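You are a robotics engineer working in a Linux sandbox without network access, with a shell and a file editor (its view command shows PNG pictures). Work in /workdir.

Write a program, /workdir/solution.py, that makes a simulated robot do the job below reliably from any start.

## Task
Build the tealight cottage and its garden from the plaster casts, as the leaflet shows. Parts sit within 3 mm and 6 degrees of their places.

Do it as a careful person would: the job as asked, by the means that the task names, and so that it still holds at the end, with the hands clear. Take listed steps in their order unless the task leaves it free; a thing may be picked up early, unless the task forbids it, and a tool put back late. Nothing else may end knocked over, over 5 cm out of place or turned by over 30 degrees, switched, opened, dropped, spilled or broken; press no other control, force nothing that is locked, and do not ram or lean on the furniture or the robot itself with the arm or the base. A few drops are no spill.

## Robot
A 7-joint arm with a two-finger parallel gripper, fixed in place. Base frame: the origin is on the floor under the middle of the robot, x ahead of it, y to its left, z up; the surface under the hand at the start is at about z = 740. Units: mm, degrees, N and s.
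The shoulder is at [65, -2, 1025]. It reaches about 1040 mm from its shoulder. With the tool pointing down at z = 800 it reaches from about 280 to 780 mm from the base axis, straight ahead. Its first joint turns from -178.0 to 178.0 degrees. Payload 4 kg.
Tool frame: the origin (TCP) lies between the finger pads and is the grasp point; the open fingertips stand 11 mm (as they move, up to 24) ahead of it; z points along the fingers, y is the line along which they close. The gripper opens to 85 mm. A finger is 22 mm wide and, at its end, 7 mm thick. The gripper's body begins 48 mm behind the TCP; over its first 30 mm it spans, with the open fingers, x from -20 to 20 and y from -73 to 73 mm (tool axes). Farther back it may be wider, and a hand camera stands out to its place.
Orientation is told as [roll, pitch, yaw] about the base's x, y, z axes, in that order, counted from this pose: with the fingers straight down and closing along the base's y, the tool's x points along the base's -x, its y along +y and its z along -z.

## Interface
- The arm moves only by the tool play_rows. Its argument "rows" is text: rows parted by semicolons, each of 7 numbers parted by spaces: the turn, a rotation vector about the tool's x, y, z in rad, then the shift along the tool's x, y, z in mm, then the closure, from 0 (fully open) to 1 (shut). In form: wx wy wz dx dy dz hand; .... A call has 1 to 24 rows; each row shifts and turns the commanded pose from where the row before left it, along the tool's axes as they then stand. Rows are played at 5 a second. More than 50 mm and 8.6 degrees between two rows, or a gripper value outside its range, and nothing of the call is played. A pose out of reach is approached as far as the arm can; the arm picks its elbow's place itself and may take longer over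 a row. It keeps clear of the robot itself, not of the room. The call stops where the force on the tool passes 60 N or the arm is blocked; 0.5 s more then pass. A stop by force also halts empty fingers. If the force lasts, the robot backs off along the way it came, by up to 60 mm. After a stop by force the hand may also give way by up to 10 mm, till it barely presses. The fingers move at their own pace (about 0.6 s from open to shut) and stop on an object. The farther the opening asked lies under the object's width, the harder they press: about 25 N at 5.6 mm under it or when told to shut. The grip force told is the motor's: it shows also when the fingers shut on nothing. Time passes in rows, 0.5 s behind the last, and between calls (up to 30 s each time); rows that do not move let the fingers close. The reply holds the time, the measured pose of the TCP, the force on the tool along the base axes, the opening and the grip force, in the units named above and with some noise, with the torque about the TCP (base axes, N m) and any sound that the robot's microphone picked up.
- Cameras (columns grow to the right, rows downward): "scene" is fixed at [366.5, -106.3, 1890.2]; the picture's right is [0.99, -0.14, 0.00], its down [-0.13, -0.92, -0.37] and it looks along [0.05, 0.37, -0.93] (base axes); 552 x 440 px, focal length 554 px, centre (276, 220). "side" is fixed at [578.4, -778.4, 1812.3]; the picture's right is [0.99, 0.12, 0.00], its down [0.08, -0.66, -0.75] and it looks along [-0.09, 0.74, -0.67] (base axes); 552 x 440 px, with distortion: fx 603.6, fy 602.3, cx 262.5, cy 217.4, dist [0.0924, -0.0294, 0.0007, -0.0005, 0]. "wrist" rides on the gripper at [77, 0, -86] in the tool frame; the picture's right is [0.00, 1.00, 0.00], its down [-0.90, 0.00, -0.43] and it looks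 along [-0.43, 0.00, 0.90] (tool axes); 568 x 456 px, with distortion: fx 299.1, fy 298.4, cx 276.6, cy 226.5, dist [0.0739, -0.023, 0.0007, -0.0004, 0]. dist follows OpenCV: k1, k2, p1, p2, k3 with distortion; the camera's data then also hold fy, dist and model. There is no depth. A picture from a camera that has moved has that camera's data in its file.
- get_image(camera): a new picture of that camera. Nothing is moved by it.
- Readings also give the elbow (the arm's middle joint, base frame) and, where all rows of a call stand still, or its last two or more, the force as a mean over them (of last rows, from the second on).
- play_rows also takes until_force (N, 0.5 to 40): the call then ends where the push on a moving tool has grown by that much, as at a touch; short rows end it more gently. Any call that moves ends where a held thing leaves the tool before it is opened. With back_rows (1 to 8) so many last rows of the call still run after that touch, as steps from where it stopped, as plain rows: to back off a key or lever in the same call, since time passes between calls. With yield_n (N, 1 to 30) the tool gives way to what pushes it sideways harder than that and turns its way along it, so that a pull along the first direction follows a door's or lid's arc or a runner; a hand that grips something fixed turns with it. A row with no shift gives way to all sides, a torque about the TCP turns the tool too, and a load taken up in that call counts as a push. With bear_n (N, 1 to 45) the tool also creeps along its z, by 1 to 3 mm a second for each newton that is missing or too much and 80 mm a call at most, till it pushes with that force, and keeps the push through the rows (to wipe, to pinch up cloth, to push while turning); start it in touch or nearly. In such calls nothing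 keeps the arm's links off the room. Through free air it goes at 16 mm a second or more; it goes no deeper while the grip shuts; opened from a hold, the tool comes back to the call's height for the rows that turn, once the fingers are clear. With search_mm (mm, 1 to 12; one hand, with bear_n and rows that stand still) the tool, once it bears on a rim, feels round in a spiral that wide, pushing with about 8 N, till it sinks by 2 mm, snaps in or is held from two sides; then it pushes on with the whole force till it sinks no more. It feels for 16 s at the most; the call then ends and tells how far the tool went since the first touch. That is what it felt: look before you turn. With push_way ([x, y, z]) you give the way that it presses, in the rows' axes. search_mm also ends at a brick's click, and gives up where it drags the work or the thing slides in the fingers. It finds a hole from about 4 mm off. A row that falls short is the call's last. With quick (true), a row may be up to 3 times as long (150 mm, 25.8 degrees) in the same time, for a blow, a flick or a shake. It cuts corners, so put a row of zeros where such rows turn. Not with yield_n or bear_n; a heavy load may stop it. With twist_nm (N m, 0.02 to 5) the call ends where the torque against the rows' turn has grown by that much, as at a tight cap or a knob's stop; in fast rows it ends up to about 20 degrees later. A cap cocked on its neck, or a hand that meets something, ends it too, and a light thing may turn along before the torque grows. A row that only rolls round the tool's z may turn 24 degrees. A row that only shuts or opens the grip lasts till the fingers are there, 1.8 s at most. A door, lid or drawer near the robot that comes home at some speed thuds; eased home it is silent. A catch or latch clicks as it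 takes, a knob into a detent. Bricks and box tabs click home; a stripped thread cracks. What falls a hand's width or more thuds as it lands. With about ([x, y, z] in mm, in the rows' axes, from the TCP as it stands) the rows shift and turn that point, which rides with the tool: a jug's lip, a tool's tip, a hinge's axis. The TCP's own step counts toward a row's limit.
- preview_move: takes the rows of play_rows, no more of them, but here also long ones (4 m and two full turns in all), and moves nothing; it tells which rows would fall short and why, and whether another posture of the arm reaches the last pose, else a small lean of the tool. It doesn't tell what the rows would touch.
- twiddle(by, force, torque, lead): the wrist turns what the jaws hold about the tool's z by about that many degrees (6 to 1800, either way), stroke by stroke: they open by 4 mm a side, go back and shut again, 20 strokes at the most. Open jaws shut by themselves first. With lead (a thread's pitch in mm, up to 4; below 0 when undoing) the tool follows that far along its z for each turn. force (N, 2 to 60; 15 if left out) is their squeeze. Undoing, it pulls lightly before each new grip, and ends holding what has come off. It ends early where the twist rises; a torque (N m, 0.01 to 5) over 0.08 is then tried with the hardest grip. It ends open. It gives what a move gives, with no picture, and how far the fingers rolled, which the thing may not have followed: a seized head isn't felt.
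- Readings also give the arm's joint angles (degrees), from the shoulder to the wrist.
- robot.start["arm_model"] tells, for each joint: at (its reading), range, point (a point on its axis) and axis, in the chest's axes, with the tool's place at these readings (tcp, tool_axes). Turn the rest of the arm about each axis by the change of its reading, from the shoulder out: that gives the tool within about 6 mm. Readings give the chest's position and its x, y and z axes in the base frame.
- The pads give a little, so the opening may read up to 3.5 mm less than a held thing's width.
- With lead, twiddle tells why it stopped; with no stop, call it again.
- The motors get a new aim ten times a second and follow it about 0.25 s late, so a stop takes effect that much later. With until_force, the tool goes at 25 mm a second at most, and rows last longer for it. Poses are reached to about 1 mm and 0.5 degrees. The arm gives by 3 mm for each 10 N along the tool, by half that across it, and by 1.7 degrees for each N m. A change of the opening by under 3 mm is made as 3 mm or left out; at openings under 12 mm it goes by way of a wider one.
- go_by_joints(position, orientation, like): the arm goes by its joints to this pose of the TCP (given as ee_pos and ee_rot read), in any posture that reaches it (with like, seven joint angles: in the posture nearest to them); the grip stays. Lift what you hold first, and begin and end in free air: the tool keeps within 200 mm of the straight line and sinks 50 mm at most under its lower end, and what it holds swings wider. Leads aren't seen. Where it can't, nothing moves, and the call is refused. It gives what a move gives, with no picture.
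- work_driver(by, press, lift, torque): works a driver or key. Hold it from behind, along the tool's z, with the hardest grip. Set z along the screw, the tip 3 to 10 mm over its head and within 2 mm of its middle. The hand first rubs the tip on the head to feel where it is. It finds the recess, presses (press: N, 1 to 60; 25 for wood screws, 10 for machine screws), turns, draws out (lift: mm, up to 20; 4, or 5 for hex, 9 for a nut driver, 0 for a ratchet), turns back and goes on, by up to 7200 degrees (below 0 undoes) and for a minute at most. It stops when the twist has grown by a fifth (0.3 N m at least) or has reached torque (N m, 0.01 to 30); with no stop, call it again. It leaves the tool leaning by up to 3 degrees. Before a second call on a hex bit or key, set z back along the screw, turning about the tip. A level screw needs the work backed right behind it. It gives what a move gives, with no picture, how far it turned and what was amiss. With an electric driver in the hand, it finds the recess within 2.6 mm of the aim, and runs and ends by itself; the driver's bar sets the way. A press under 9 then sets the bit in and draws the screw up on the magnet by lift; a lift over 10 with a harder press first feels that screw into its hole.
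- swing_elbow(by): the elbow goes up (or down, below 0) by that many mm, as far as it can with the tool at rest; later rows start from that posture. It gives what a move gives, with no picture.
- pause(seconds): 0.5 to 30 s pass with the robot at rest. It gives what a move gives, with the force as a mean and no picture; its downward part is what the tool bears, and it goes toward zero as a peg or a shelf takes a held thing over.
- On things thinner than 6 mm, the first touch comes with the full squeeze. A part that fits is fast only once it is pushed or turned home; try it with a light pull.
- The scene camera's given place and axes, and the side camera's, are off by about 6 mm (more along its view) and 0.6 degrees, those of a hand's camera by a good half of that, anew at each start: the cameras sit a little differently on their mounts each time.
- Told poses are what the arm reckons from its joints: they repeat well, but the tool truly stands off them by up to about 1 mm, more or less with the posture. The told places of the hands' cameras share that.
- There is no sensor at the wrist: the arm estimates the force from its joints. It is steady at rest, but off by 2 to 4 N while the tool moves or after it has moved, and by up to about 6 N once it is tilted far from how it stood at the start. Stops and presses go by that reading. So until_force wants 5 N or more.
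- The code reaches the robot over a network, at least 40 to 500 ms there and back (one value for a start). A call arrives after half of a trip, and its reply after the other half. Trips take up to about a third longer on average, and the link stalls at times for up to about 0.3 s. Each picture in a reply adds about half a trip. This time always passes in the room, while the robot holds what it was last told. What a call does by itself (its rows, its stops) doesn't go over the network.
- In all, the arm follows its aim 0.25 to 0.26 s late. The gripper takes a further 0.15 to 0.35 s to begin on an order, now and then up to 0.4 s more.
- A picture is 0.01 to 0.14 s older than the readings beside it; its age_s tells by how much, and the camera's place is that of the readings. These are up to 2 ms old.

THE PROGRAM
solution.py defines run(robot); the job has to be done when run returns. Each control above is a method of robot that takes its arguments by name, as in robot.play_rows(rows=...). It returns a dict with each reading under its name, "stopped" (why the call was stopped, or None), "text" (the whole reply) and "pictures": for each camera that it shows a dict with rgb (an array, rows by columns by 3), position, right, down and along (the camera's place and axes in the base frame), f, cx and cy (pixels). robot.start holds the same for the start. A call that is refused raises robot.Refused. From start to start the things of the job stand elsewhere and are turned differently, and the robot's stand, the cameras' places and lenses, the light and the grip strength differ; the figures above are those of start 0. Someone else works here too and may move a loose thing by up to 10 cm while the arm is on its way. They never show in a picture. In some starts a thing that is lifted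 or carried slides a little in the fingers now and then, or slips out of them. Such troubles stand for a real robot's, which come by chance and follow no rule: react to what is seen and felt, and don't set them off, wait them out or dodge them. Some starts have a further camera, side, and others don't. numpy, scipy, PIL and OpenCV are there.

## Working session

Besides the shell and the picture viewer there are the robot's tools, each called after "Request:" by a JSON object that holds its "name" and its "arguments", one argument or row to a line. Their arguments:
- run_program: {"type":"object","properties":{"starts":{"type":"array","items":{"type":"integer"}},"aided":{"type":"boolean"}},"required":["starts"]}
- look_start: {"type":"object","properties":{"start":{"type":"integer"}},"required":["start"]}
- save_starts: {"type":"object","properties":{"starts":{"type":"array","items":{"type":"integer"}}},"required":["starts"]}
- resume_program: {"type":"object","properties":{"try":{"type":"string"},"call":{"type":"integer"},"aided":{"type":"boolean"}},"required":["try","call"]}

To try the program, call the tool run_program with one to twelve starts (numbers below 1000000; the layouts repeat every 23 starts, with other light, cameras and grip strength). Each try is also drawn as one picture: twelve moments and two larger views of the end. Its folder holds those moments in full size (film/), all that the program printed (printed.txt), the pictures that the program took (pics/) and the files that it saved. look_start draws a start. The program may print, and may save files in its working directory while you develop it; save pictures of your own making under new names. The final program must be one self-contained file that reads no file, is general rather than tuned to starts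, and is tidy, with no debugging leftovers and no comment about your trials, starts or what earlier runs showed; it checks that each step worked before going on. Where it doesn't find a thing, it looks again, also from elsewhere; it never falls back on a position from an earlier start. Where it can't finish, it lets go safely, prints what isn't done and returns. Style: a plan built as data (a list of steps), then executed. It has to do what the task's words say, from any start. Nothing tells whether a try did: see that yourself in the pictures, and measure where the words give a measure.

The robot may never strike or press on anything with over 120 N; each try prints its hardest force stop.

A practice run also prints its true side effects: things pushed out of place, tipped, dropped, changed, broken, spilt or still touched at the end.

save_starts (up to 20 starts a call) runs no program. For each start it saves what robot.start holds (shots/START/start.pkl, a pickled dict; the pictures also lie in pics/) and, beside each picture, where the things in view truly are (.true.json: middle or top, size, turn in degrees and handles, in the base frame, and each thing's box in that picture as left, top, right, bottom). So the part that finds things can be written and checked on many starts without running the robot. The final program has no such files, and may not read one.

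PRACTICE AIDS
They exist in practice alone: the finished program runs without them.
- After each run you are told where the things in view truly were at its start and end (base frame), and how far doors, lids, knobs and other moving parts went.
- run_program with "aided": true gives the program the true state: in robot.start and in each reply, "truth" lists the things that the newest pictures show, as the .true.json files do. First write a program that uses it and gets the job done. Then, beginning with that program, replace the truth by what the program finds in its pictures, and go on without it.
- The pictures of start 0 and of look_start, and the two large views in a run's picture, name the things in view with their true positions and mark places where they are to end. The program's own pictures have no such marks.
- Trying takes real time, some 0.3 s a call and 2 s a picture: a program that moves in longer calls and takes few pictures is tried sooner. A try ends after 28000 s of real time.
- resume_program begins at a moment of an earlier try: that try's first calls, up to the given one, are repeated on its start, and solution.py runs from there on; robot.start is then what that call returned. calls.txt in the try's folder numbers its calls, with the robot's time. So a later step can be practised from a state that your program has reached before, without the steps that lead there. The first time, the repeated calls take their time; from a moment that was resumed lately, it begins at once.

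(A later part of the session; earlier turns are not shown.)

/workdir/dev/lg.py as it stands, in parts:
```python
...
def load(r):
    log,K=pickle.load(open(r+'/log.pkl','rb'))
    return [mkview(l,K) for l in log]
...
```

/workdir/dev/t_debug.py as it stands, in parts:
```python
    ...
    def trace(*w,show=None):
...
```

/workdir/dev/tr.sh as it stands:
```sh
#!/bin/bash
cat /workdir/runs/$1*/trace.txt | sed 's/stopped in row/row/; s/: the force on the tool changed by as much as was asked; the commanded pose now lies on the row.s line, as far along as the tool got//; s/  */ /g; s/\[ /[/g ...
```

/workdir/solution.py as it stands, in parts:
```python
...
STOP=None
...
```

Request:
{"name": "run_program", "arguments": {
  "starts": [1,2,3,4,5,6]
}}

```text
start 1: the program ran to its end; ended at 1441 s after 745 calls; force stops 0; side effects: ct side1 broken; picture: runs/017_start1/film.png
truly, at the start (base frame, mm): garden base middle [417.0, 394.0, 748.0], turned -124.0 degrees; battery tealight middle [297.0, 272.0, 757.0], turned 37.0 degrees; corner post middle [24.0, 613.0, 776.0], turned 125.0 degrees; corner post middle [361.0, 574.0, 776.0], turned -137.0 degrees; corner post middle [279.0, 322.0, 776.0], turned 62.0 degrees; corner post middle [122.0, 636.0, 776.0], turned 146.0 degrees; picket fence middle [180.0, 392.0, 764.0], turned -45.0 degrees; picket fence middle [209.0, 421.0, 764.0], turned -45.0 degrees; side wall middle [237.0, 449.0, 776.0], turned -45.0 degrees; side wall middle [265.0, 477.0, 776.0], turned -45.0 degrees; door wall middle [293.0, 506.0, 776.0], turned -45.0 degrees; window wall middle [322.0, 534.0, 776.0], turned -45.0 degrees; cottage gable middle [116.0, 529.0, 770.0], turned 85.0 degrees; roof slab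 middle [458.0, 134.0, 754.0], turned 137.0 degrees; chimney pot middle [629.0, 159.0, 752.0], turned 159.0 degrees; potted fir middle [672.0, 33.0, 769.0], turned 102.0 degrees
truly, at the end (base frame, mm): garden base middle [417.0, 394.0, 748.0], turned -124.0 degrees; battery tealight middle [436.0, 381.0, 767.0], turned -58.0 degrees; corner post middle [383.0, 359.0, 783.0], turned -34.0 degrees; corner post middle [489.0, 404.0, 783.0], turned 147.0 degrees; corner post middle [436.0, 439.0, 783.0], turned -124.0 degrees; corner post middle [436.0, 324.0, 783.0], turned 56.0 degrees; picket fence middle [180.0, 392.0, 764.0], turned -45.0 degrees; picket fence middle [209.0, 421.0, 764.0], turned -45.0 degrees; side wall middle [462.0, 421.0, 784.0], turned 146.0 degrees; side wall middle [-1765.0, -12445.0, -59972.0], turned -45.0 degrees; door wall middle [293.0, 506.0, 776.0], turned -45.0 degrees; window wall middle [463.0, 364.0, 784.0], turned 56.0 degrees; cottage gable middle [116.0, 529.0, 770.0], turned 85.0 degrees; roof slab middle [458.0, 134.0, 754.0], turned 137.0 degrees; chimney pot middle [629.0, 159.0, 752.0], turned 159.0 degrees; potted fir middle [672.0, 33.0, 769.0], turned 102.0 degrees
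left wall: the part is not in the hand as expected.
Looking again: no side wall in sight.
Looking again: no side wall in sight.
Looking again: no side wall in sight.
right wall: no such part was found.
Looking again: no side wall in sight.
Looking again: no side wall in sight.
Looking again: no side wall in sight.
right wall: no such part was found.
Looking again: no side wall in sight.
right wall: no grasp suits it.
right wall: the side wall is not where it was.
Looking again: no side wall in sight.
Looking again: no side wall in sight.
Looking again: no side wall in sight.
Stopping: the right wall could not be set.
Not done: right wall, door wall.
built 7 presses 7

start 2: the program ran to its end; ended at 1347 s after 631 calls; force stops 0; side effects: none; picture: runs/017_start2/film.png
truly, at the start (base frame, mm): garden base middle [481.0, -56.0, 748.0], turned -93.0 degrees; battery tealight middle [708.0, -441.0, 757.0], turned -3.0 degrees; corner post middle [619.0, 311.0, 776.0], turned -164.0 degrees; corner post middle [374.0, 260.0, 776.0], turned 58.0 degrees; corner post middle [372.0, 451.0, 776.0], turned -170.0 degrees; corner post middle [647.0, -3.0, 776.0], turned 59.0 degrees; picket fence middle [394.0, 159.0, 764.0], turned -95.0 degrees; picket fence middle [434.0, 155.0, 764.0], turned -95.0 degrees; side wall middle [474.0, 152.0, 776.0], turned -95.0 degrees; side wall middle [514.0, 148.0, 776.0], turned -95.0 degrees; door wall middle [554.0, 144.0, 776.0], turned -95.0 degrees; window wall middle [593.0, 140.0, 776.0], turned -95.0 degrees; cottage gable middle [485.0, 308.0, 770.0], turned 167.0 degrees; roof slab middle [399.0, -376.0, 754.0], turned -129.0 degrees; chimney pot middle [607.0, -169.0, 752.0], turned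 168.0 degrees; potted fir middle [730.0, -293.0, 769.0], turned -111.0 degrees
truly, at the end (base frame, mm): garden base middle [481.0, -56.0, 748.0], turned -93.0 degrees; battery tealight middle [503.0, -58.0, 767.0], turned 131.0 degrees; corner post middle [538.0, -11.0, 783.0], turned 177.0 degrees; corner post middle [474.0, -8.0, 783.0], turned -93.0 degrees; corner post middle [533.0, -108.0, 783.0], turned 87.0 degrees; corner post middle [469.0, -104.0, 783.0], turned -3.0 degrees; picket fence middle [411.0, -96.0, 764.0], turned 87.0 degrees; picket fence middle [416.0, -9.0, 764.0], turned -93.0 degrees; side wall middle [501.0, -106.0, 784.0], turned -3.0 degrees; side wall middle [506.0, -10.0, 784.0], turned 178.0 degrees; door wall middle [472.0, -56.0, 784.0], turned 87.0 degrees; window wall middle [536.0, -59.0, 784.0], turned 87.0 degrees; cottage gable middle [502.0, -106.0, 842.0], turned 87.0 degrees; roof slab middle [471.0, -56.0, 842.0], turned -93.0 degrees; chimney pot middle [507.0, -9.0, 873.0], turned 0.0 degrees; potted fir middle [443.0, -132.0, 777.0], turned 6.0 degrees
The cottage and its garden are built.
built 20 presses 21

start 3: the program ran to its end; ended at 1305 s after 748 calls; force stops 0; side effects: none; picture: runs/017_start3/film.png
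truly, at the start (base frame, mm): garden base middle [476.0, 466.0, 748.0], turned -44.0 degrees; battery tealight middle [857.0, 176.0, 757.0], turned 168.0 degrees; corner post middle [74.0, 611.0, 776.0], turned -146.0 degrees; corner post middle [344.0, 281.0, 776.0], turned 151.0 degrees; corner post middle [257.0, 378.0, 776.0], turned -31.0 degrees; corner post middle [214.0, 703.0, 776.0], turned 115.0 degrees; picket fence middle [182.0, 455.0, 764.0], turned -48.0 degrees; picket fence middle [212.0, 481.0, 764.0], turned -48.0 degrees; side wall middle [242.0, 508.0, 776.0], turned -48.0 degrees; side wall middle [272.0, 535.0, 776.0], turned -48.0 degrees; door wall middle [302.0, 561.0, 776.0], turned -48.0 degrees; window wall middle [332.0, 588.0, 776.0], turned -48.0 degrees; cottage gable middle [324.0, 743.0, 770.0], turned 87.0 degrees; roof slab middle [639.0, 271.0, 754.0], turned 163.0 degrees; chimney pot middle [444.0, 235.0, 752.0], turned -47.0 degrees; potted fir middle [375.0, 383.0, 769.0], turned 21.0 degrees
truly, at the end (base frame, mm): garden base middle [476.0, 466.0, 748.0], turned -44.0 degrees; battery tealight middle [492.0, 483.0, 767.0], turned 109.0 degrees; corner post middle [548.0, 472.0, 783.0], turned 136.0 degrees; corner post middle [504.0, 426.0, 783.0], turned 46.0 degrees; corner post middle [435.0, 492.0, 783.0], turned -44.0 degrees; corner post middle [479.0, 539.0, 783.0], turned -134.0 degrees; picket fence middle [182.0, 455.0, 764.0], turned -48.0 degrees; picket fence middle [212.0, 481.0, 764.0], turned -48.0 degrees; side wall middle [525.0, 449.0, 784.0], turned 46.0 degrees; side wall middle [456.0, 515.0, 784.0], turned 46.0 degrees; door wall middle [469.0, 459.0, 784.0], turned 136.0 degrees; window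 wall middle [514.0, 505.0, 784.0], turned 136.0 degrees; cottage gable middle [526.0, 448.0, 842.0], turned 136.0 degrees; roof slab middle [639.0, 271.0, 754.0], turned 163.0 degrees; chimney pot middle [444.0, 235.0, 752.0], turned -47.0 degrees; potted fir middle [375.0, 383.0, 769.0], turned 21.0 degrees
back slab: the slab is not where it was.
back slab: it does not go in.
back slab: it does not go in.
back slab: it does not go in.
Stopping: the back slab could not be set.
Not done: back slab, front slab.
built 12 presses 24

start 4: the program ran to its end; ended at 1115 s after 657 calls; force stops 0; side effects: none; picture: runs/017_start4/film.png
truly, at the start (base frame, mm): garden base middle [465.0, 303.0, 748.0], turned -52.0 degrees; battery tealight middle [806.0, 150.0, 757.0], turned -179.0 degrees; corner post middle [244.0, 695.0, 776.0], turned -8.0 degrees; corner post middle [187.0, 514.0, 776.0], turned -107.0 degrees; corner post middle [368.0, 215.0, 776.0], turned -104.0 degrees; corner post middle [479.0, 517.0, 776.0], turned 118.0 degrees; picket fence middle [231.0, 370.0, 764.0], turned -47.0 degrees; picket fence middle [260.0, 397.0, 764.0], turned -47.0 degrees; side wall middle [290.0, 425.0, 776.0], turned -47.0 degrees; side wall middle [319.0, 452.0, 776.0], turned -47.0 degrees; door wall middle [348.0, 479.0, 776.0], turned -47.0 degrees; window wall middle [378.0, 506.0, 776.0], turned -47.0 degrees; cottage gable middle [258.0, 596.0, 770.0], turned 143.0 degrees; roof slab middle [499.0, 56.0, 754.0], turned 144.0 degrees; chimney pot middle [665.0, -63.0, 752.0], turned 149.0 degrees; potted fir middle [661.0, 251.0, 769.0], turned -31.0 degrees
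truly, at the end (base frame, mm): garden base middle [465.0, 303.0, 748.0], turned -52.0 degrees; battery tealight middle [484.0, 317.0, 767.0], turned -66.0 degrees; corner post middle [479.0, 374.0, 783.0], turned -142.0 degrees; corner post middle [429.0, 335.0, 783.0], turned -52.0 degrees; corner post middle [538.0, 299.0, 783.0], turned 129.0 degrees; corner post middle [488.0, 259.0, 783.0], turned 38.0 degrees; picket fence middle [440.0, 227.0, 764.0], turned 128.0 degrees; picket fence middle [386.0, 296.0, 764.0], turned -52.0 degrees; side wall middle [513.0, 279.0, 784.0], turned -142.0 degrees; side wall middle [454.0, 354.0, 784.0], turned -142.0 degrees; door wall middle [458.0, 297.0, 784.0], turned 128.0 degrees; window wall middle [508.0, 336.0, 784.0], turned 128.0 degrees; cottage gable middle [513.0, 279.0, 842.0], turned 128.0 degrees; roof slab middle [457.0, 296.0, 842.0], turned -52.0 degrees; chimney pot middle [453.0, 354.0, 873.0], turned 22.0 degrees; potted fir middle [487.0, 221.0, 777.0], turned 33.0 degrees
The cottage and its garden are built.
built 20 presses 20

start 5: the program ran to its end; ended at 1196 s after 704 calls; force stops 0; side effects: none; picture: runs/017_start5/film.png
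truly, at the start (base frame, mm): garden base middle [544.0, 471.0, 748.0], turned -36.0 degrees; battery tealight middle [758.0, 384.0, 757.0], turned 90.0 degrees; corner post middle [93.0, 611.0, 776.0], turned -170.0 degrees; corner post middle [297.0, 367.0, 776.0], turned 122.0 degrees; corner post middle [214.0, 571.0, 776.0], turned 39.0 degrees; corner post middle [116.0, 518.0, 776.0], turned -162.0 degrees; picket fence middle [272.0, 455.0, 764.0], turned -36.0 degrees; picket fence middle [295.0, 487.0, 764.0], turned -36.0 degrees; side wall middle [319.0, 520.0, 776.0], turned -36.0 degrees; side wall middle [343.0, 552.0, 776.0], turned -36.0 degrees; door wall middle [366.0, 584.0, 776.0], turned -36.0 degrees; window wall middle [390.0, 617.0, 776.0], turned -36.0 degrees; cottage gable middle [189.0, 659.0, 770.0], turned -34.0 degrees; roof slab middle [592.0, 166.0, 754.0], turned 61.0 degrees; chimney pot middle [676.0, 21.0, 752.0], turned 71.0 degrees; potted fir middle [904.0, 287.0, 769.0], turned -36.0 degrees
truly, at the end (base frame, mm): garden base middle [544.0, 471.0, 748.0], turned -36.0 degrees; battery tealight middle [558.0, 490.0, 767.0], turned 53.0 degrees; corner post middle [500.0, 492.0, 783.0], turned -37.0 degrees; corner post middle [616.0, 487.0, 783.0], turned 144.0 degrees; corner post middle [577.0, 435.0, 783.0], turned 54.0 degrees; corner post middle [538.0, 544.0, 783.0], turned -126.0 degrees; picket fence middle [540.0, 391.0, 764.0], turned -36.0 degrees; picket fence middle [469.0, 443.0, 764.0], turned -37.0 degrees; side wall middle [596.0, 461.0, 784.0], turned 53.0 degrees; side wall middle [520.0, 518.0, 784.0], turned 54.0 degrees; door wall middle [539.0, 464.0, 784.0], turned 143.0 degrees; window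 wall middle [577.0, 516.0, 784.0], turned 143.0 degrees; cottage gable middle [519.0, 518.0, 842.0], turned -37.0 degrees; roof slab middle [538.0, 463.0, 842.0], turned -37.0 degrees; chimney pot middle [519.0, 518.0, 873.0], turned -114.0 degrees; potted fir middle [904.0, 287.0, 769.0], turned -36.0 degrees
right fir: the fir is not where it was.
right fir: the fir is not where it was.
right fir: the fir is not where it was.
right fir: the fir is not where it was.
Stopping: the right fir could not be set.
Not done: right fir.
built 19 presses 19

start 6: the program ran to its end; ended at 1300 s after 682 calls; force stops 0; side effects: none; picture: runs/017_start6/film.png
truly, at the start (base frame, mm): garden base middle [467.0, 315.0, 748.0], turned -101.0 degrees; battery tealight middle [614.0, 14.0, 757.0], turned -51.0 degrees; corner post middle [168.0, 589.0, 776.0], turned 151.0 degrees; corner post middle [178.0, 498.0, 776.0], turned -56.0 degrees; corner post middle [211.0, 563.0, 776.0], turned 97.0 degrees; corner post middle [591.0, 435.0, 776.0], turned 83.0 degrees; picket fence middle [244.0, 381.0, 764.0], turned -45.0 degrees; picket fence middle [272.0, 409.0, 764.0], turned -45.0 degrees; side wall middle [301.0, 438.0, 776.0], turned -45.0 degrees; side wall middle [329.0, 466.0, 776.0], turned -45.0 degrees; door wall middle [357.0, 495.0, 776.0], turned -45.0 degrees; window wall middle [385.0, 523.0, 776.0], turned -45.0 degrees; cottage gable middle [152.0, 703.0, 770.0], turned 60.0 degrees; roof slab middle [565.0, 118.0, 754.0], turned -28.0 degrees; chimney pot middle [812.0, 58.0, 752.0], turned 146.0 degrees; potted fir middle [704.0, -48.0, 769.0], turned 43.0 degrees
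truly, at the end (base frame, mm): garden base middle [467.0, 315.0, 748.0], turned -101.0 degrees; battery tealight middle [490.0, 311.0, 767.0], turned 119.0 degrees; corner post middle [449.0, 270.0, 783.0], turned -12.0 degrees; corner post middle [512.0, 257.0, 783.0], turned 79.0 degrees; corner post middle [467.0, 364.0, 783.0], turned -101.0 degrees; corner post middle [530.0, 352.0, 783.0], turned 169.0 degrees; picket fence middle [393.0, 284.0, 764.0], turned 79.0 degrees; picket fence middle [410.0, 371.0, 764.0], turned 79.0 degrees; side wall middle [481.0, 263.0, 784.0], turned 169.0 degrees; side wall middle [499.0, 358.0, 784.0], turned -11.0 degrees; door wall middle [459.0, 317.0, 784.0], turned -101.0 degrees; window wall middle [521.0, 305.0, 784.0], turned 79.0 degrees; cottage gable middle [499.0, 358.0, 842.0], turned 79.0 degrees; roof slab middle [523.0, 305.0, 842.0], turned 79.0 degrees; chimney pot middle [481.0, 264.0, 873.0], turned -75.0 degrees; potted fir middle [450.0, 399.0, 777.0], turned -147.0 degrees
back slab: the slab is not where it was.
The cottage and its garden are built.
built 20 presses 20
```

```bash
cd /workdir; cat > dev/ev.sh <<'E'
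#!/bin/bash
# events of all runs with this number
for d in /workdir/runs/$1*; do b=$(basename $d); echo "== $b"; /workdir/dev/tr.sh $b/ 2>/dev/null; cat $d/trace.txt | sed 's/  */ /g; s/\[ /[/g; s/ \]/]/g' | awk '/^STEP/{s=$0;n=0} /^pressed/{n++} /^(TROUBLE|SOUND|STOP|SLID|Traceback|cpu)/||(/^pressed/&&n>1)||(/^grasp/&&($NF>0||$(NF-1)>0)){if(s)print s; s=""; print "   " substr($0,1,170)}'; done
E
sed -i 's# /workdir/dev/tr.sh $b/ 2>/dev/null;##' dev/ev.sh; chmod +x dev/ev.sh; dev/ev.sh 017
```

```text
== 017_start1
STEP left wall @223
   SOUND @230 heard: crash
   SLID [0. -0. 1.5] [0. 0. 0.]
   TROUBLE the part is not in the hand as expected T0 @238
   SLID [-0. 0. -2.8] [0. 0. 0.]
STEP right wall @389
   TROUBLE no such part was found T1 @389
   TROUBLE no such part was found T2 @504
   TROUBLE no grasp suits it T3 @585
   TROUBLE the side wall is not where it was T4 @627
   cpu 181
== 017_start2
STEP back left post @157
   pressed None [2.4 -2.3 2.2] [-0.05 -0.51 0.24] depth 8.8
STEP ridge @344
   grasp True 4.7 15.7 lean 12 10 tips 4 0
STEP back slab @372
   grasp True 2.1 22 lean 10 28 tips 0 38
STEP front slab @400
   grasp True 1.7 22 lean 30 8 tips 0 38
STEP right fir @580
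   cpu 93
== 017_start3
STEP front right post @101
   SLID [-0. 0. 3.] [0. 0. -1.]
STEP back left post @156
   SLID [0. -0. 2.5] [0. 10. 9.]
STEP window wall @193
   SLID [-0. 0. 2.2] [0. 0. -1.]
STEP door wall @267
   SLID [-0.1 0. 4.2] [0. -0. -1.]
STEP right gable @318
   grasp True 4.3 18 lean 16 10 tips 10 0
STEP back slab @369
   TROUBLE the slab is not where it was T0 @376
   grasp True 2.1 22 lean 40 2 tips 0 38
   pressed stopped in row 7: the force on the tool changed by as much as was asked; the commanded pose now lies on the row's line, as far along as the tool got [-0.6 -0.4 -1
   SLID [0. -0. 2.] [0. -40. -2.]
   pressed stopped in row 6: the force on the tool changed by as much as was asked; the commanded pose now lies on the row's line, as far along as the tool got [-0.1 -1. -0.
   pressed None [1.3 1.5 1.2] [-0.16 1.16 3.1] depth 7
   TROUBLE it does not go in T1 @474
   grasp True 2.2 22 lean 40 2 tips 0 38
   pressed None [2.1 3. 5.1] [-0.32 1.77 4.53] depth 7
   SLID [-0. -0. 2.] [0. -40. -2.]
   pressed None [0.7 2.1 3.4] [0.27 1.22 3.45] depth 7
   pressed None [1.1 2.1 0.] [0.59 1.29 3.14] depth 7
   pressed None [1.7 1.3 0.5] [-0.05 0.88 2.7] depth 7
   TROUBLE it does not go in T2 @583
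   grasp True 2.2 22 lean 40 2 tips 0 38
   pressed stopped in row 7: the force on the tool changed by as much as was asked; the commanded pose now lies on the row's line, as far along as the tool got [-0.4 -0.8 0.
   pressed stopped in row 7: the force on the tool changed by as much as was asked; the commanded pose now lies on the row's line, as far along as the tool got [-1.5 1.6 -3.
   pressed None [1.8 0.1 2.4] [-0.02 2.64 4.77] depth 7
   pressed None [-0.6 1.8 2.2] [-0.4 0.84 4.73] depth 7
   TROUBLE it does not go in T3 @695
   SLID [-0. -0. 2.2] [0. -40. -40.]
   cpu 90
== 017_start4
STEP front right post @111
   SLID [-0. -0. 4.5] [0. 0. 0.]
   SLID [-0. 0. 2.5] [0. 0. -0.]
STEP ridge @347
   grasp True 4.1 15.7 lean 4 0 tips 4 0
STEP back slab @381
   grasp True 2.8 22 lean 30 8 tips 0 38
STEP front slab @419
   SLID [-0. 0. 2.7] [0. -0. -0.]
   grasp True 1.7 22 lean 30 8 tips 0 38
STEP right fir @620
   cpu 104
== 017_start5
STEP window wall @191
   grasp True 2.1 6.85 lean 10 11 tips 0 3
STEP back slab @379
   grasp True 3.4 22 lean 50 12 tips 0 38
STEP front slab @410
   grasp True 2.4 22 lean 20 18 tips 0 38
STEP right fir @580
   TROUBLE the fir is not where it was T0 @583
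   TROUBLE the fir is not where it was T1 @616
   TROUBLE the fir is not where it was T2 @647
   TROUBLE the fir is not where it was T3 @671
   cpu 94
== 017_start6
STEP right wall @251
   SLID [0. 0. -1.3] [0. 0. 0.]
STEP back slab @373
   TROUBLE the slab is not where it was T0 @377
   grasp True 2.1 22 lean 30 8 tips 0 38
STEP front slab @446
   grasp True 2.4 22 lean 20 18 tips 0 38
STEP right fir @643
   cpu 83
```

```bash
cd /workdir; dev/tr.sh 017_start1 | sed -n '/^STEP left wall/,/^TROUBLE/p' | cut -c1-150; python3 - <<'E'
import pickle
C=pickle.load(open('/workdir/runs/017_start1/calls.pkl','rb'))
for i in range(223,234):
    n,k,r=C[i];print(i+1,n,len(k.get('rows','').split(';')),r['clock'],r['ee_pos'],r['ee_rot'],r['ft_force'],r['opening'],r['finger_force'],r.get('heard',''))
E
n=$(dev/tr.sh 017_start1 | sed -n '/^STEP left wall/,/^TROUBLE/p' | grep -oE '^\[[0-9]+/[0-9]+' | cut -d/ -f2 | uniq | head -4 | sed 's/^/v/'); python3 dev/sh.py 017_start1 2 520 $n
```

```text
STEP left wall @223
elbow 11 4
[67/74] pin side wall [0.98] [0.1 0.1 -0. 0. 0. -0.4]
grasp True 0.0 6.85 lean 0 0 tips 0 0
[68/75] between 0.93 [0.01 0.09 -0. -0.01 -0. 0.21] [-0.44 0.04 -0.35 0.29 -0.23 -0.2]
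SOUND @230 heard: crash
opening 7.7 [-1.4 -0.2 1.7]
SLID [0. -0. 1.5] [0. 0. 0.]
[69/76] hold 0.45 [0.02 0.02 0.01 -0.02 0. 0.04] 0.13 0.36 [0. -0. 1.5]
elbow 11 3
[70/77] hold 0.39 [-0.02 -0.02 -0.01 -0.05 -0. 0.01] 0.19 0.22 [0. -0. 2.3]
TROUBLE the part is not in the hand as expected T0 @238
224 play_rows 16 402.1 [264.7, 476.8, 843.0] [0.2, 0.1, -45.2] [0.2, 0.8, 0.8] 18.0 0.0 
225 swing_elbow 1 403.3 [264.8, 476.9, 843.1] [0.1, 0.1, -45.2] [-2.0, 0.8, 0.8] 18.0 0.0 Traceback (most recent call last):
  File "<stdin>", line 4, in <module>
KeyError: 'clock'
```

View /workdir/view/a.png

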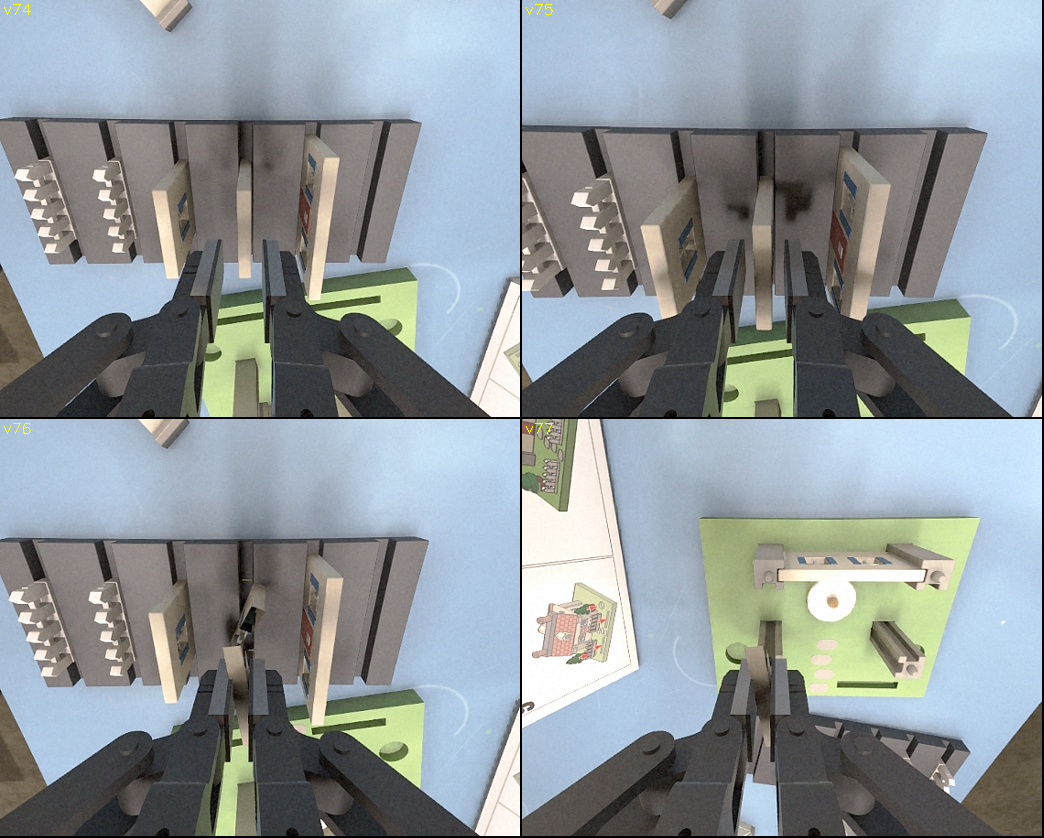

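```bash
cd /workdir; wc -l src/*.py; cat src/d_hand.py
```

```text
   18 src/0_head.py
  196 src/a_geom.py
  151 src/b_view.py
  130 src/c_kit.py
  234 src/d_hand.py
  276 src/e_find.py
  178 src/f_plan.py
  472 src/g_build.py
 1655 total
# ---------------------------------------------------------------- the hand and the arm

CAMERA_MOUNT = pose((76.6, 0, -86.4), spin((0, -25.5, 0)) @ spin((0, 0, 90)))
WIDEST = 85.0
PAD_WIDTH, PAD_LENGTH = 22.0, 37.3
SHIFT_STEP, TURN_STEP = 1.0, 0.5


def fingertips(opening):
    """How far the fingertips stand ahead of the TCP; the fingers swing on links."""
    return np.sqrt(57.5 ** 2 - (opening / 2 - 5.7) ** 2) - 33.2


def link(a, b, radius, width):
    """A bar between two pivots in y and z."""
    angles = np.arange(8) * np.pi / 4
    return prism([(y + radius * np.cos(t), z + radius * np.sin(t)) for y, z in (a, b) for t in angles], width)


def pad_outline(opening):
    """A pad's face in the tool's x and z."""
    tip, edge = fingertips(opening), PAD_WIDTH / 2
    half = [(edge, tip - PAD_LENGTH), (edge, tip - 3.6), (edge - 1.1, tip - 1.1), (edge - 3.6, tip)]
    return np.array(half + [(-x, z) for x, z in half[::-1]])


@lru_cache(maxsize=None)
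def hand_shape(opening):
    """The gripper at a whole-numbered opening, with its cameras and the wrist."""
    tip, y = fingertips(opening), opening / 2
    swing = 0.8 * (1 - opening / WIDEST)
    elbow = (30.6 + 31.5 * np.cos(swing) + 4.1 * np.sin(swing), -83.5 + 31.5 * np.sin(swing) - 4.1 * np.cos(swing))
    finger = [Solid([(x, y + thick, z) for x, z in pad_outline(opening) for thick in (0, 6.6)]),
              box(15, (y + 6.6, y + 13.5), (tip - 40, tip - 5)),
              link((y + 8, tip - 44.5), (y + 24, tip - 51), 6.5, 28),
              link((y + 25.5, tip - 51), elbow, 7.5, 26),
              link((y + 8, tip - 44.5), (13.2, -77.5), 6.5, 39)]
    body = [prism([(-16, -50), (16, -50), (-43, -85), (43, -85), (-38, -108), (38, -108)], 36),
            lathe([(38, -105), (39, -262)], sides=12), lathe([(60, -258), (60, -360)], sides=12),
            box((-55, -30), 36, (-125, -86)), box((30, 82), 94, (-170, -144)), box((35, 70), 12, (-130, -102)),
            box(27, 27, (-28, -2)).moved(CAMERA_MOUNT)]
    return Shape(finger + [s.moved(turn(z=180)) for s in finger] + body, step=4.0)


@lru_cache(maxsize=None)
def finger_screen(opening):
    """The fingers, slightly enlarged, as they block the hand camera's view."""
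    solids = hand_shape(opening).solids[:11]
    return Shape([Solid(s.points + 0.7 * np.sign(s.points - s.points.mean(0))) for s in solids])


# The stretch left in the arm, the wrist's distance from the first axis, the elbow's height, the wrist's
# bend (in all, and in the arm's plane) and the last joint's roll.
Posture = namedtuple("Posture", "slack radius elbow bend nod roll")


class Trouble(Exception):
    """A step has gone wrong in a way that a fresh look and another attempt may mend."""


class Arm:
    """Moves the tool, and keeps its last measured pose."""

    def __init__(self, robot):
        self.robot = robot
        model = robot.start["arm_model"]
        joints = np.array(model["point"]) + robot.start["chest position"]
        self.shoulder = np.r_[joints[0, :2], joints[1, 2]]
        self.upper, self.fore = np.linalg.norm(joints[3] - joints[1]), np.linalg.norm(joints[5] - joints[3])
        self.wrist = np.linalg.norm(np.subtract(model["tcp"], model["point"][5]))
        self.correction = np.eye(4)
        self.bias = np.zeros(3)
        self.closure = 0.0
        self.note(robot.start)

    def note(self, reply):
        self.pose = pose(np.array(reply["ee_pos"]) + self.bias, from_euler(reply["ee_rot"]))
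        self.opening = reply["opening"]
        self.force = np.array(reply["ft_force"])
        self.bend, self.roll = reply["joint angles"][5:]
        self.elbow = reply["elbow"][2]

    def look(self):
        """A picture from the hand; it also tells the tool's pose more finely than the readings do."""
        view = View(self.robot.get_image(camera="wrist")["pictures"]["wrist"], self.correction)
        view.tool, view.opening = view.told @ inv(CAMERA_MOUNT), self.opening
        view.screens = [(finger_screen(int(round(self.opening))), view.tool)]
        self.bias = self.bias + view.tool[:3, 3] - self.pose[:3, 3]
        self.pose = view.tool
        return view

    def posture(self, T):
        """How the arm stands at some poses, with its elbow up."""
        T = np.asarray(T)
        z = T[..., :3, 2]
        span = T[..., :3, 3] - self.wrist * z - self.shoulder
        length = np.linalg.norm(span, axis=-1, keepdims=True)
        along = span / length
        above = unit(UP - along * along[..., 2:])
        cosine = np.clip((self.fore ** 2 + length ** 2 - self.upper ** 2) / (2 * self.fore * length), -1, 1)
        forearm = along * cosine - above * np.sqrt(1 - cosine ** 2)
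        hinge = np.cross(forearm, z)
        straight = (forearm * z).sum(-1)
        return Posture(slack=self.upper + self.fore - length[..., 0],
                       radius=np.linalg.norm(span[..., :2], axis=-1),
                       elbow=self.shoulder[2] + span[..., 2] - self.fore * forearm[..., 2],
                       bend=np.degrees(np.arccos(np.clip(straight, -1, 1))),
                       nod=np.degrees(np.arctan2((hinge * np.cross(above, along)).sum(-1), straight)),
                       roll=np.degrees(np.arctan2((hinge * T[..., :3, 0]).sum(-1), -(hinge * T[..., :3, 1]).sum(-1))))

    def strain(self, T):
        """How awkward poses are for the arm: 0 if easy, infinite if out of its reach or apt to flip the wrist."""
        slack, radius, _, bend, nod, roll = self.posture(T)
        cost = (np.maximum(35 - slack, 0) / 30 + np.maximum(np.abs(roll) - 130, 0) / 30
                + np.maximum(bend - 100, 0) / 15 + np.maximum(32 - nod, 0) / 12)
        beyond = (slack < 7) | (slack > 460) | (radius < 130) | (bend > 113) | (nod < 12) | (np.abs(roll) > 165)
        return np.where(beyond, np.inf, cost)

    def polar(self, T, roll=None):
        """A pose as azimuth, radius, height, the tool's lean (two numbers) and its twist."""
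        v = T[:3, 3] - self.shoulder
        local = spin((0, 0, -heading(v))) @ T[:3, :3]
        tilt = unit(np.cross(-UP, local[:, 2])) * np.degrees(np.arccos(np.clip(-local[2, 2], -1, 1)))
        twist = heading((spin(-tilt) @ local)[:, 0])
        roll = float(self.posture(T).roll) if roll is None else roll
        return np.array([heading(v), np.hypot(*v[:2]), T[2, 3], tilt[0], tilt[1], roll + wrap(twist - roll)])

    def from_polar(self, q):
        around = spin((0, 0, q[0]))
        return pose(np.r_[self.shoulder[:2] + q[1] * around[:2, 0], q[2]],
                    around @ spin((q[3], q[4], 0)) @ spin((0, 0, q[5] + 180)) @ TOOL_DOWN)

    def arc(self, start, goal, roll=None, pace=1.0):
        """Poses round the robot from one pose to another, which keep the last joint within its range."""
        a, b = self.polar(start, roll), self.polar(goal)
        d = b - a
        distance = np.linalg.norm([np.radians(d[0]) * max(a[1], b[1]), d[1], d[2]])
        angle = abs(d[0] + d[5]) + 2 * np.hypot(d[3], d[4]) + abs(d[0]) * np.radians(max(np.hypot(*a[3:5]), np.hypot(*b[3:5])))
        return [self.from_polar(a + d * t) for t in eased(max(distance / 45, angle / 7.8) / pace)]

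    def within_reach(self, T):
        """The pose, drawn toward the robot as far as the arm's length requires."""
        inward = unit((self.shoulder - T[:3, 3]) * (1, 1, 0))
        for _ in range(4):
            T = shift(*inward * max(9 - self.posture(T).slack, 0)) @ T
        return T

    def rows(self, start, poses):
        """The text of the rows; what rounding takes from one row is given to the next."""
        rows = []
        for T in poses:
            d = offset(start, T)
            way, turned = d[:3].round(1), np.radians(d[3:]).round(3)
            start = start @ nudge(np.r_[way, np.degrees(turned)])
            rows.append("%.3f %.3f %.3f %.1f %.1f %.1f %.3f" % (*turned, *way, self.closure))
        return ";".join(rows)

    def play(self, poses, rest=0, **options):
        """Runs through poses and stands still for some rows. Returns why the arm stopped early, if it did."""
        start = self.pose
        poses = list(poses) + [(list(poses) or [start])[-1]] * rest
        for chunk in np.array_split(np.arange(len(poses)), -(-len(poses) // 24)):
            part = [poses[i] for i in chunk]
            reply = self.robot.play_rows(rows=self.rows(start, part), **options)
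            self.note(reply)
            start = part[-1]
            miss = offset(start, self.pose)
            if reply["stopped"] or np.linalg.norm(miss[:3]) > 12 or np.linalg.norm(miss[3:]) > 4:
                return reply["stopped"] or "fell short"
        return None

    def move(self, poses, rest=1, **options):
        stopped = self.play(poses, rest, **options)
        if stopped:
            raise Trouble(f"the arm stopped: {stopped}")

    def nearest(self, goal, points, weights, way):
        """The arm moves by whole steps only. This is the pose among them that best brings some points on the
        tool onto the lines through their goals; a slight lean makes up for a fraction of a step."""
        now, wanted = euler(self.pose), apply(goal, points)
        steps = np.round(wrap(euler(goal) - now) / TURN_STEP) + list(itertools.product(range(-2, 3), repeat=3))
        options = []
        for angles in now + TURN_STEP * steps:
            T = pose(self.pose[:3, 3], from_euler(angles))
            needed = np.average(wanted - apply(T, points), axis=0, weights=weights)
            T = shift(*np.round(needed / SHIFT_STEP) * SHIFT_STEP) @ T
            options.append((stray(T, goal, points, weights, way) ** 2 + (0.12 * np.linalg.norm(offset(goal, T)[3:])) ** 2, T))
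        return min(options, key=lambda option: option[0])[1]

    def jaws(self, opening):
        self.closure = float(np.clip(1 - opening / WIDEST, 0, 1))
        self.play([], rest=1)
        self.play([], rest=1)

    def raise_elbow(self):
        """The elbow drifts sideways as the arm moves; this puts it back up."""
        sag = float(self.posture(self.pose).elbow - self.elbow)
        if sag > 8:
            self.note(self.robot.swing_elbow(by=round(sag) + 10))
            trace("elbow", round(sag), round(float(self.posture(self.pose).elbow - self.elbow)))

    def unwind(self):
        """Brings an arm that has got into a twisted posture back to a plain one, high over the table."""
        azimuth = self.polar(self.pose)[0]
        T = self.from_polar([azimuth, 430, 1150, 0, 0, 0])
        self.note(self.robot.go_by_joints(position=T[:3, 3].tolist(), orientation=euler(T).tolist(),
                                          like=[azimuth, 15, 0, 75, 0, 90, 0]))


def euler(T):
    return Rotation.from_matrix(T[:3, :3] @ TOOL_DOWN).as_euler("xyz", degrees=True)


def from_euler(angles):
    return Rotation.from_euler("xyz", angles, degrees=True).as_matrix() @ TOOL_DOWN


def stray(T, goal, points, weights, way):
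    """How far some points on the tool lie beside the lines through their goals, as a root mean square."""
    beside = np.cross(apply(T, points) - apply(goal, points), way)
    return np.sqrt(np.average((beside ** 2).sum(1), weights=weights))


def line(start, goal, step=25.0):
    d = offset(start, goal)
    rows = max(np.linalg.norm(d[:3]) / step, np.linalg.norm(d[3:]) / 6)
    return [start @ nudge(d * t) for t in eased(rows)] if rows > 0.01 else []


def eased(rows):
    """Shares of a way, row by row, that start and end softly; no step is longer than 1 / rows."""
    count = int(np.ceil(rows))
    steps = np.ones(max(count, 1)) if count < 2 else np.r_[0.3, 0.7, np.ones(count - 2), 0.65, 0.35, 0.1]
    return np.cumsum(steps) / steps.sum()
```

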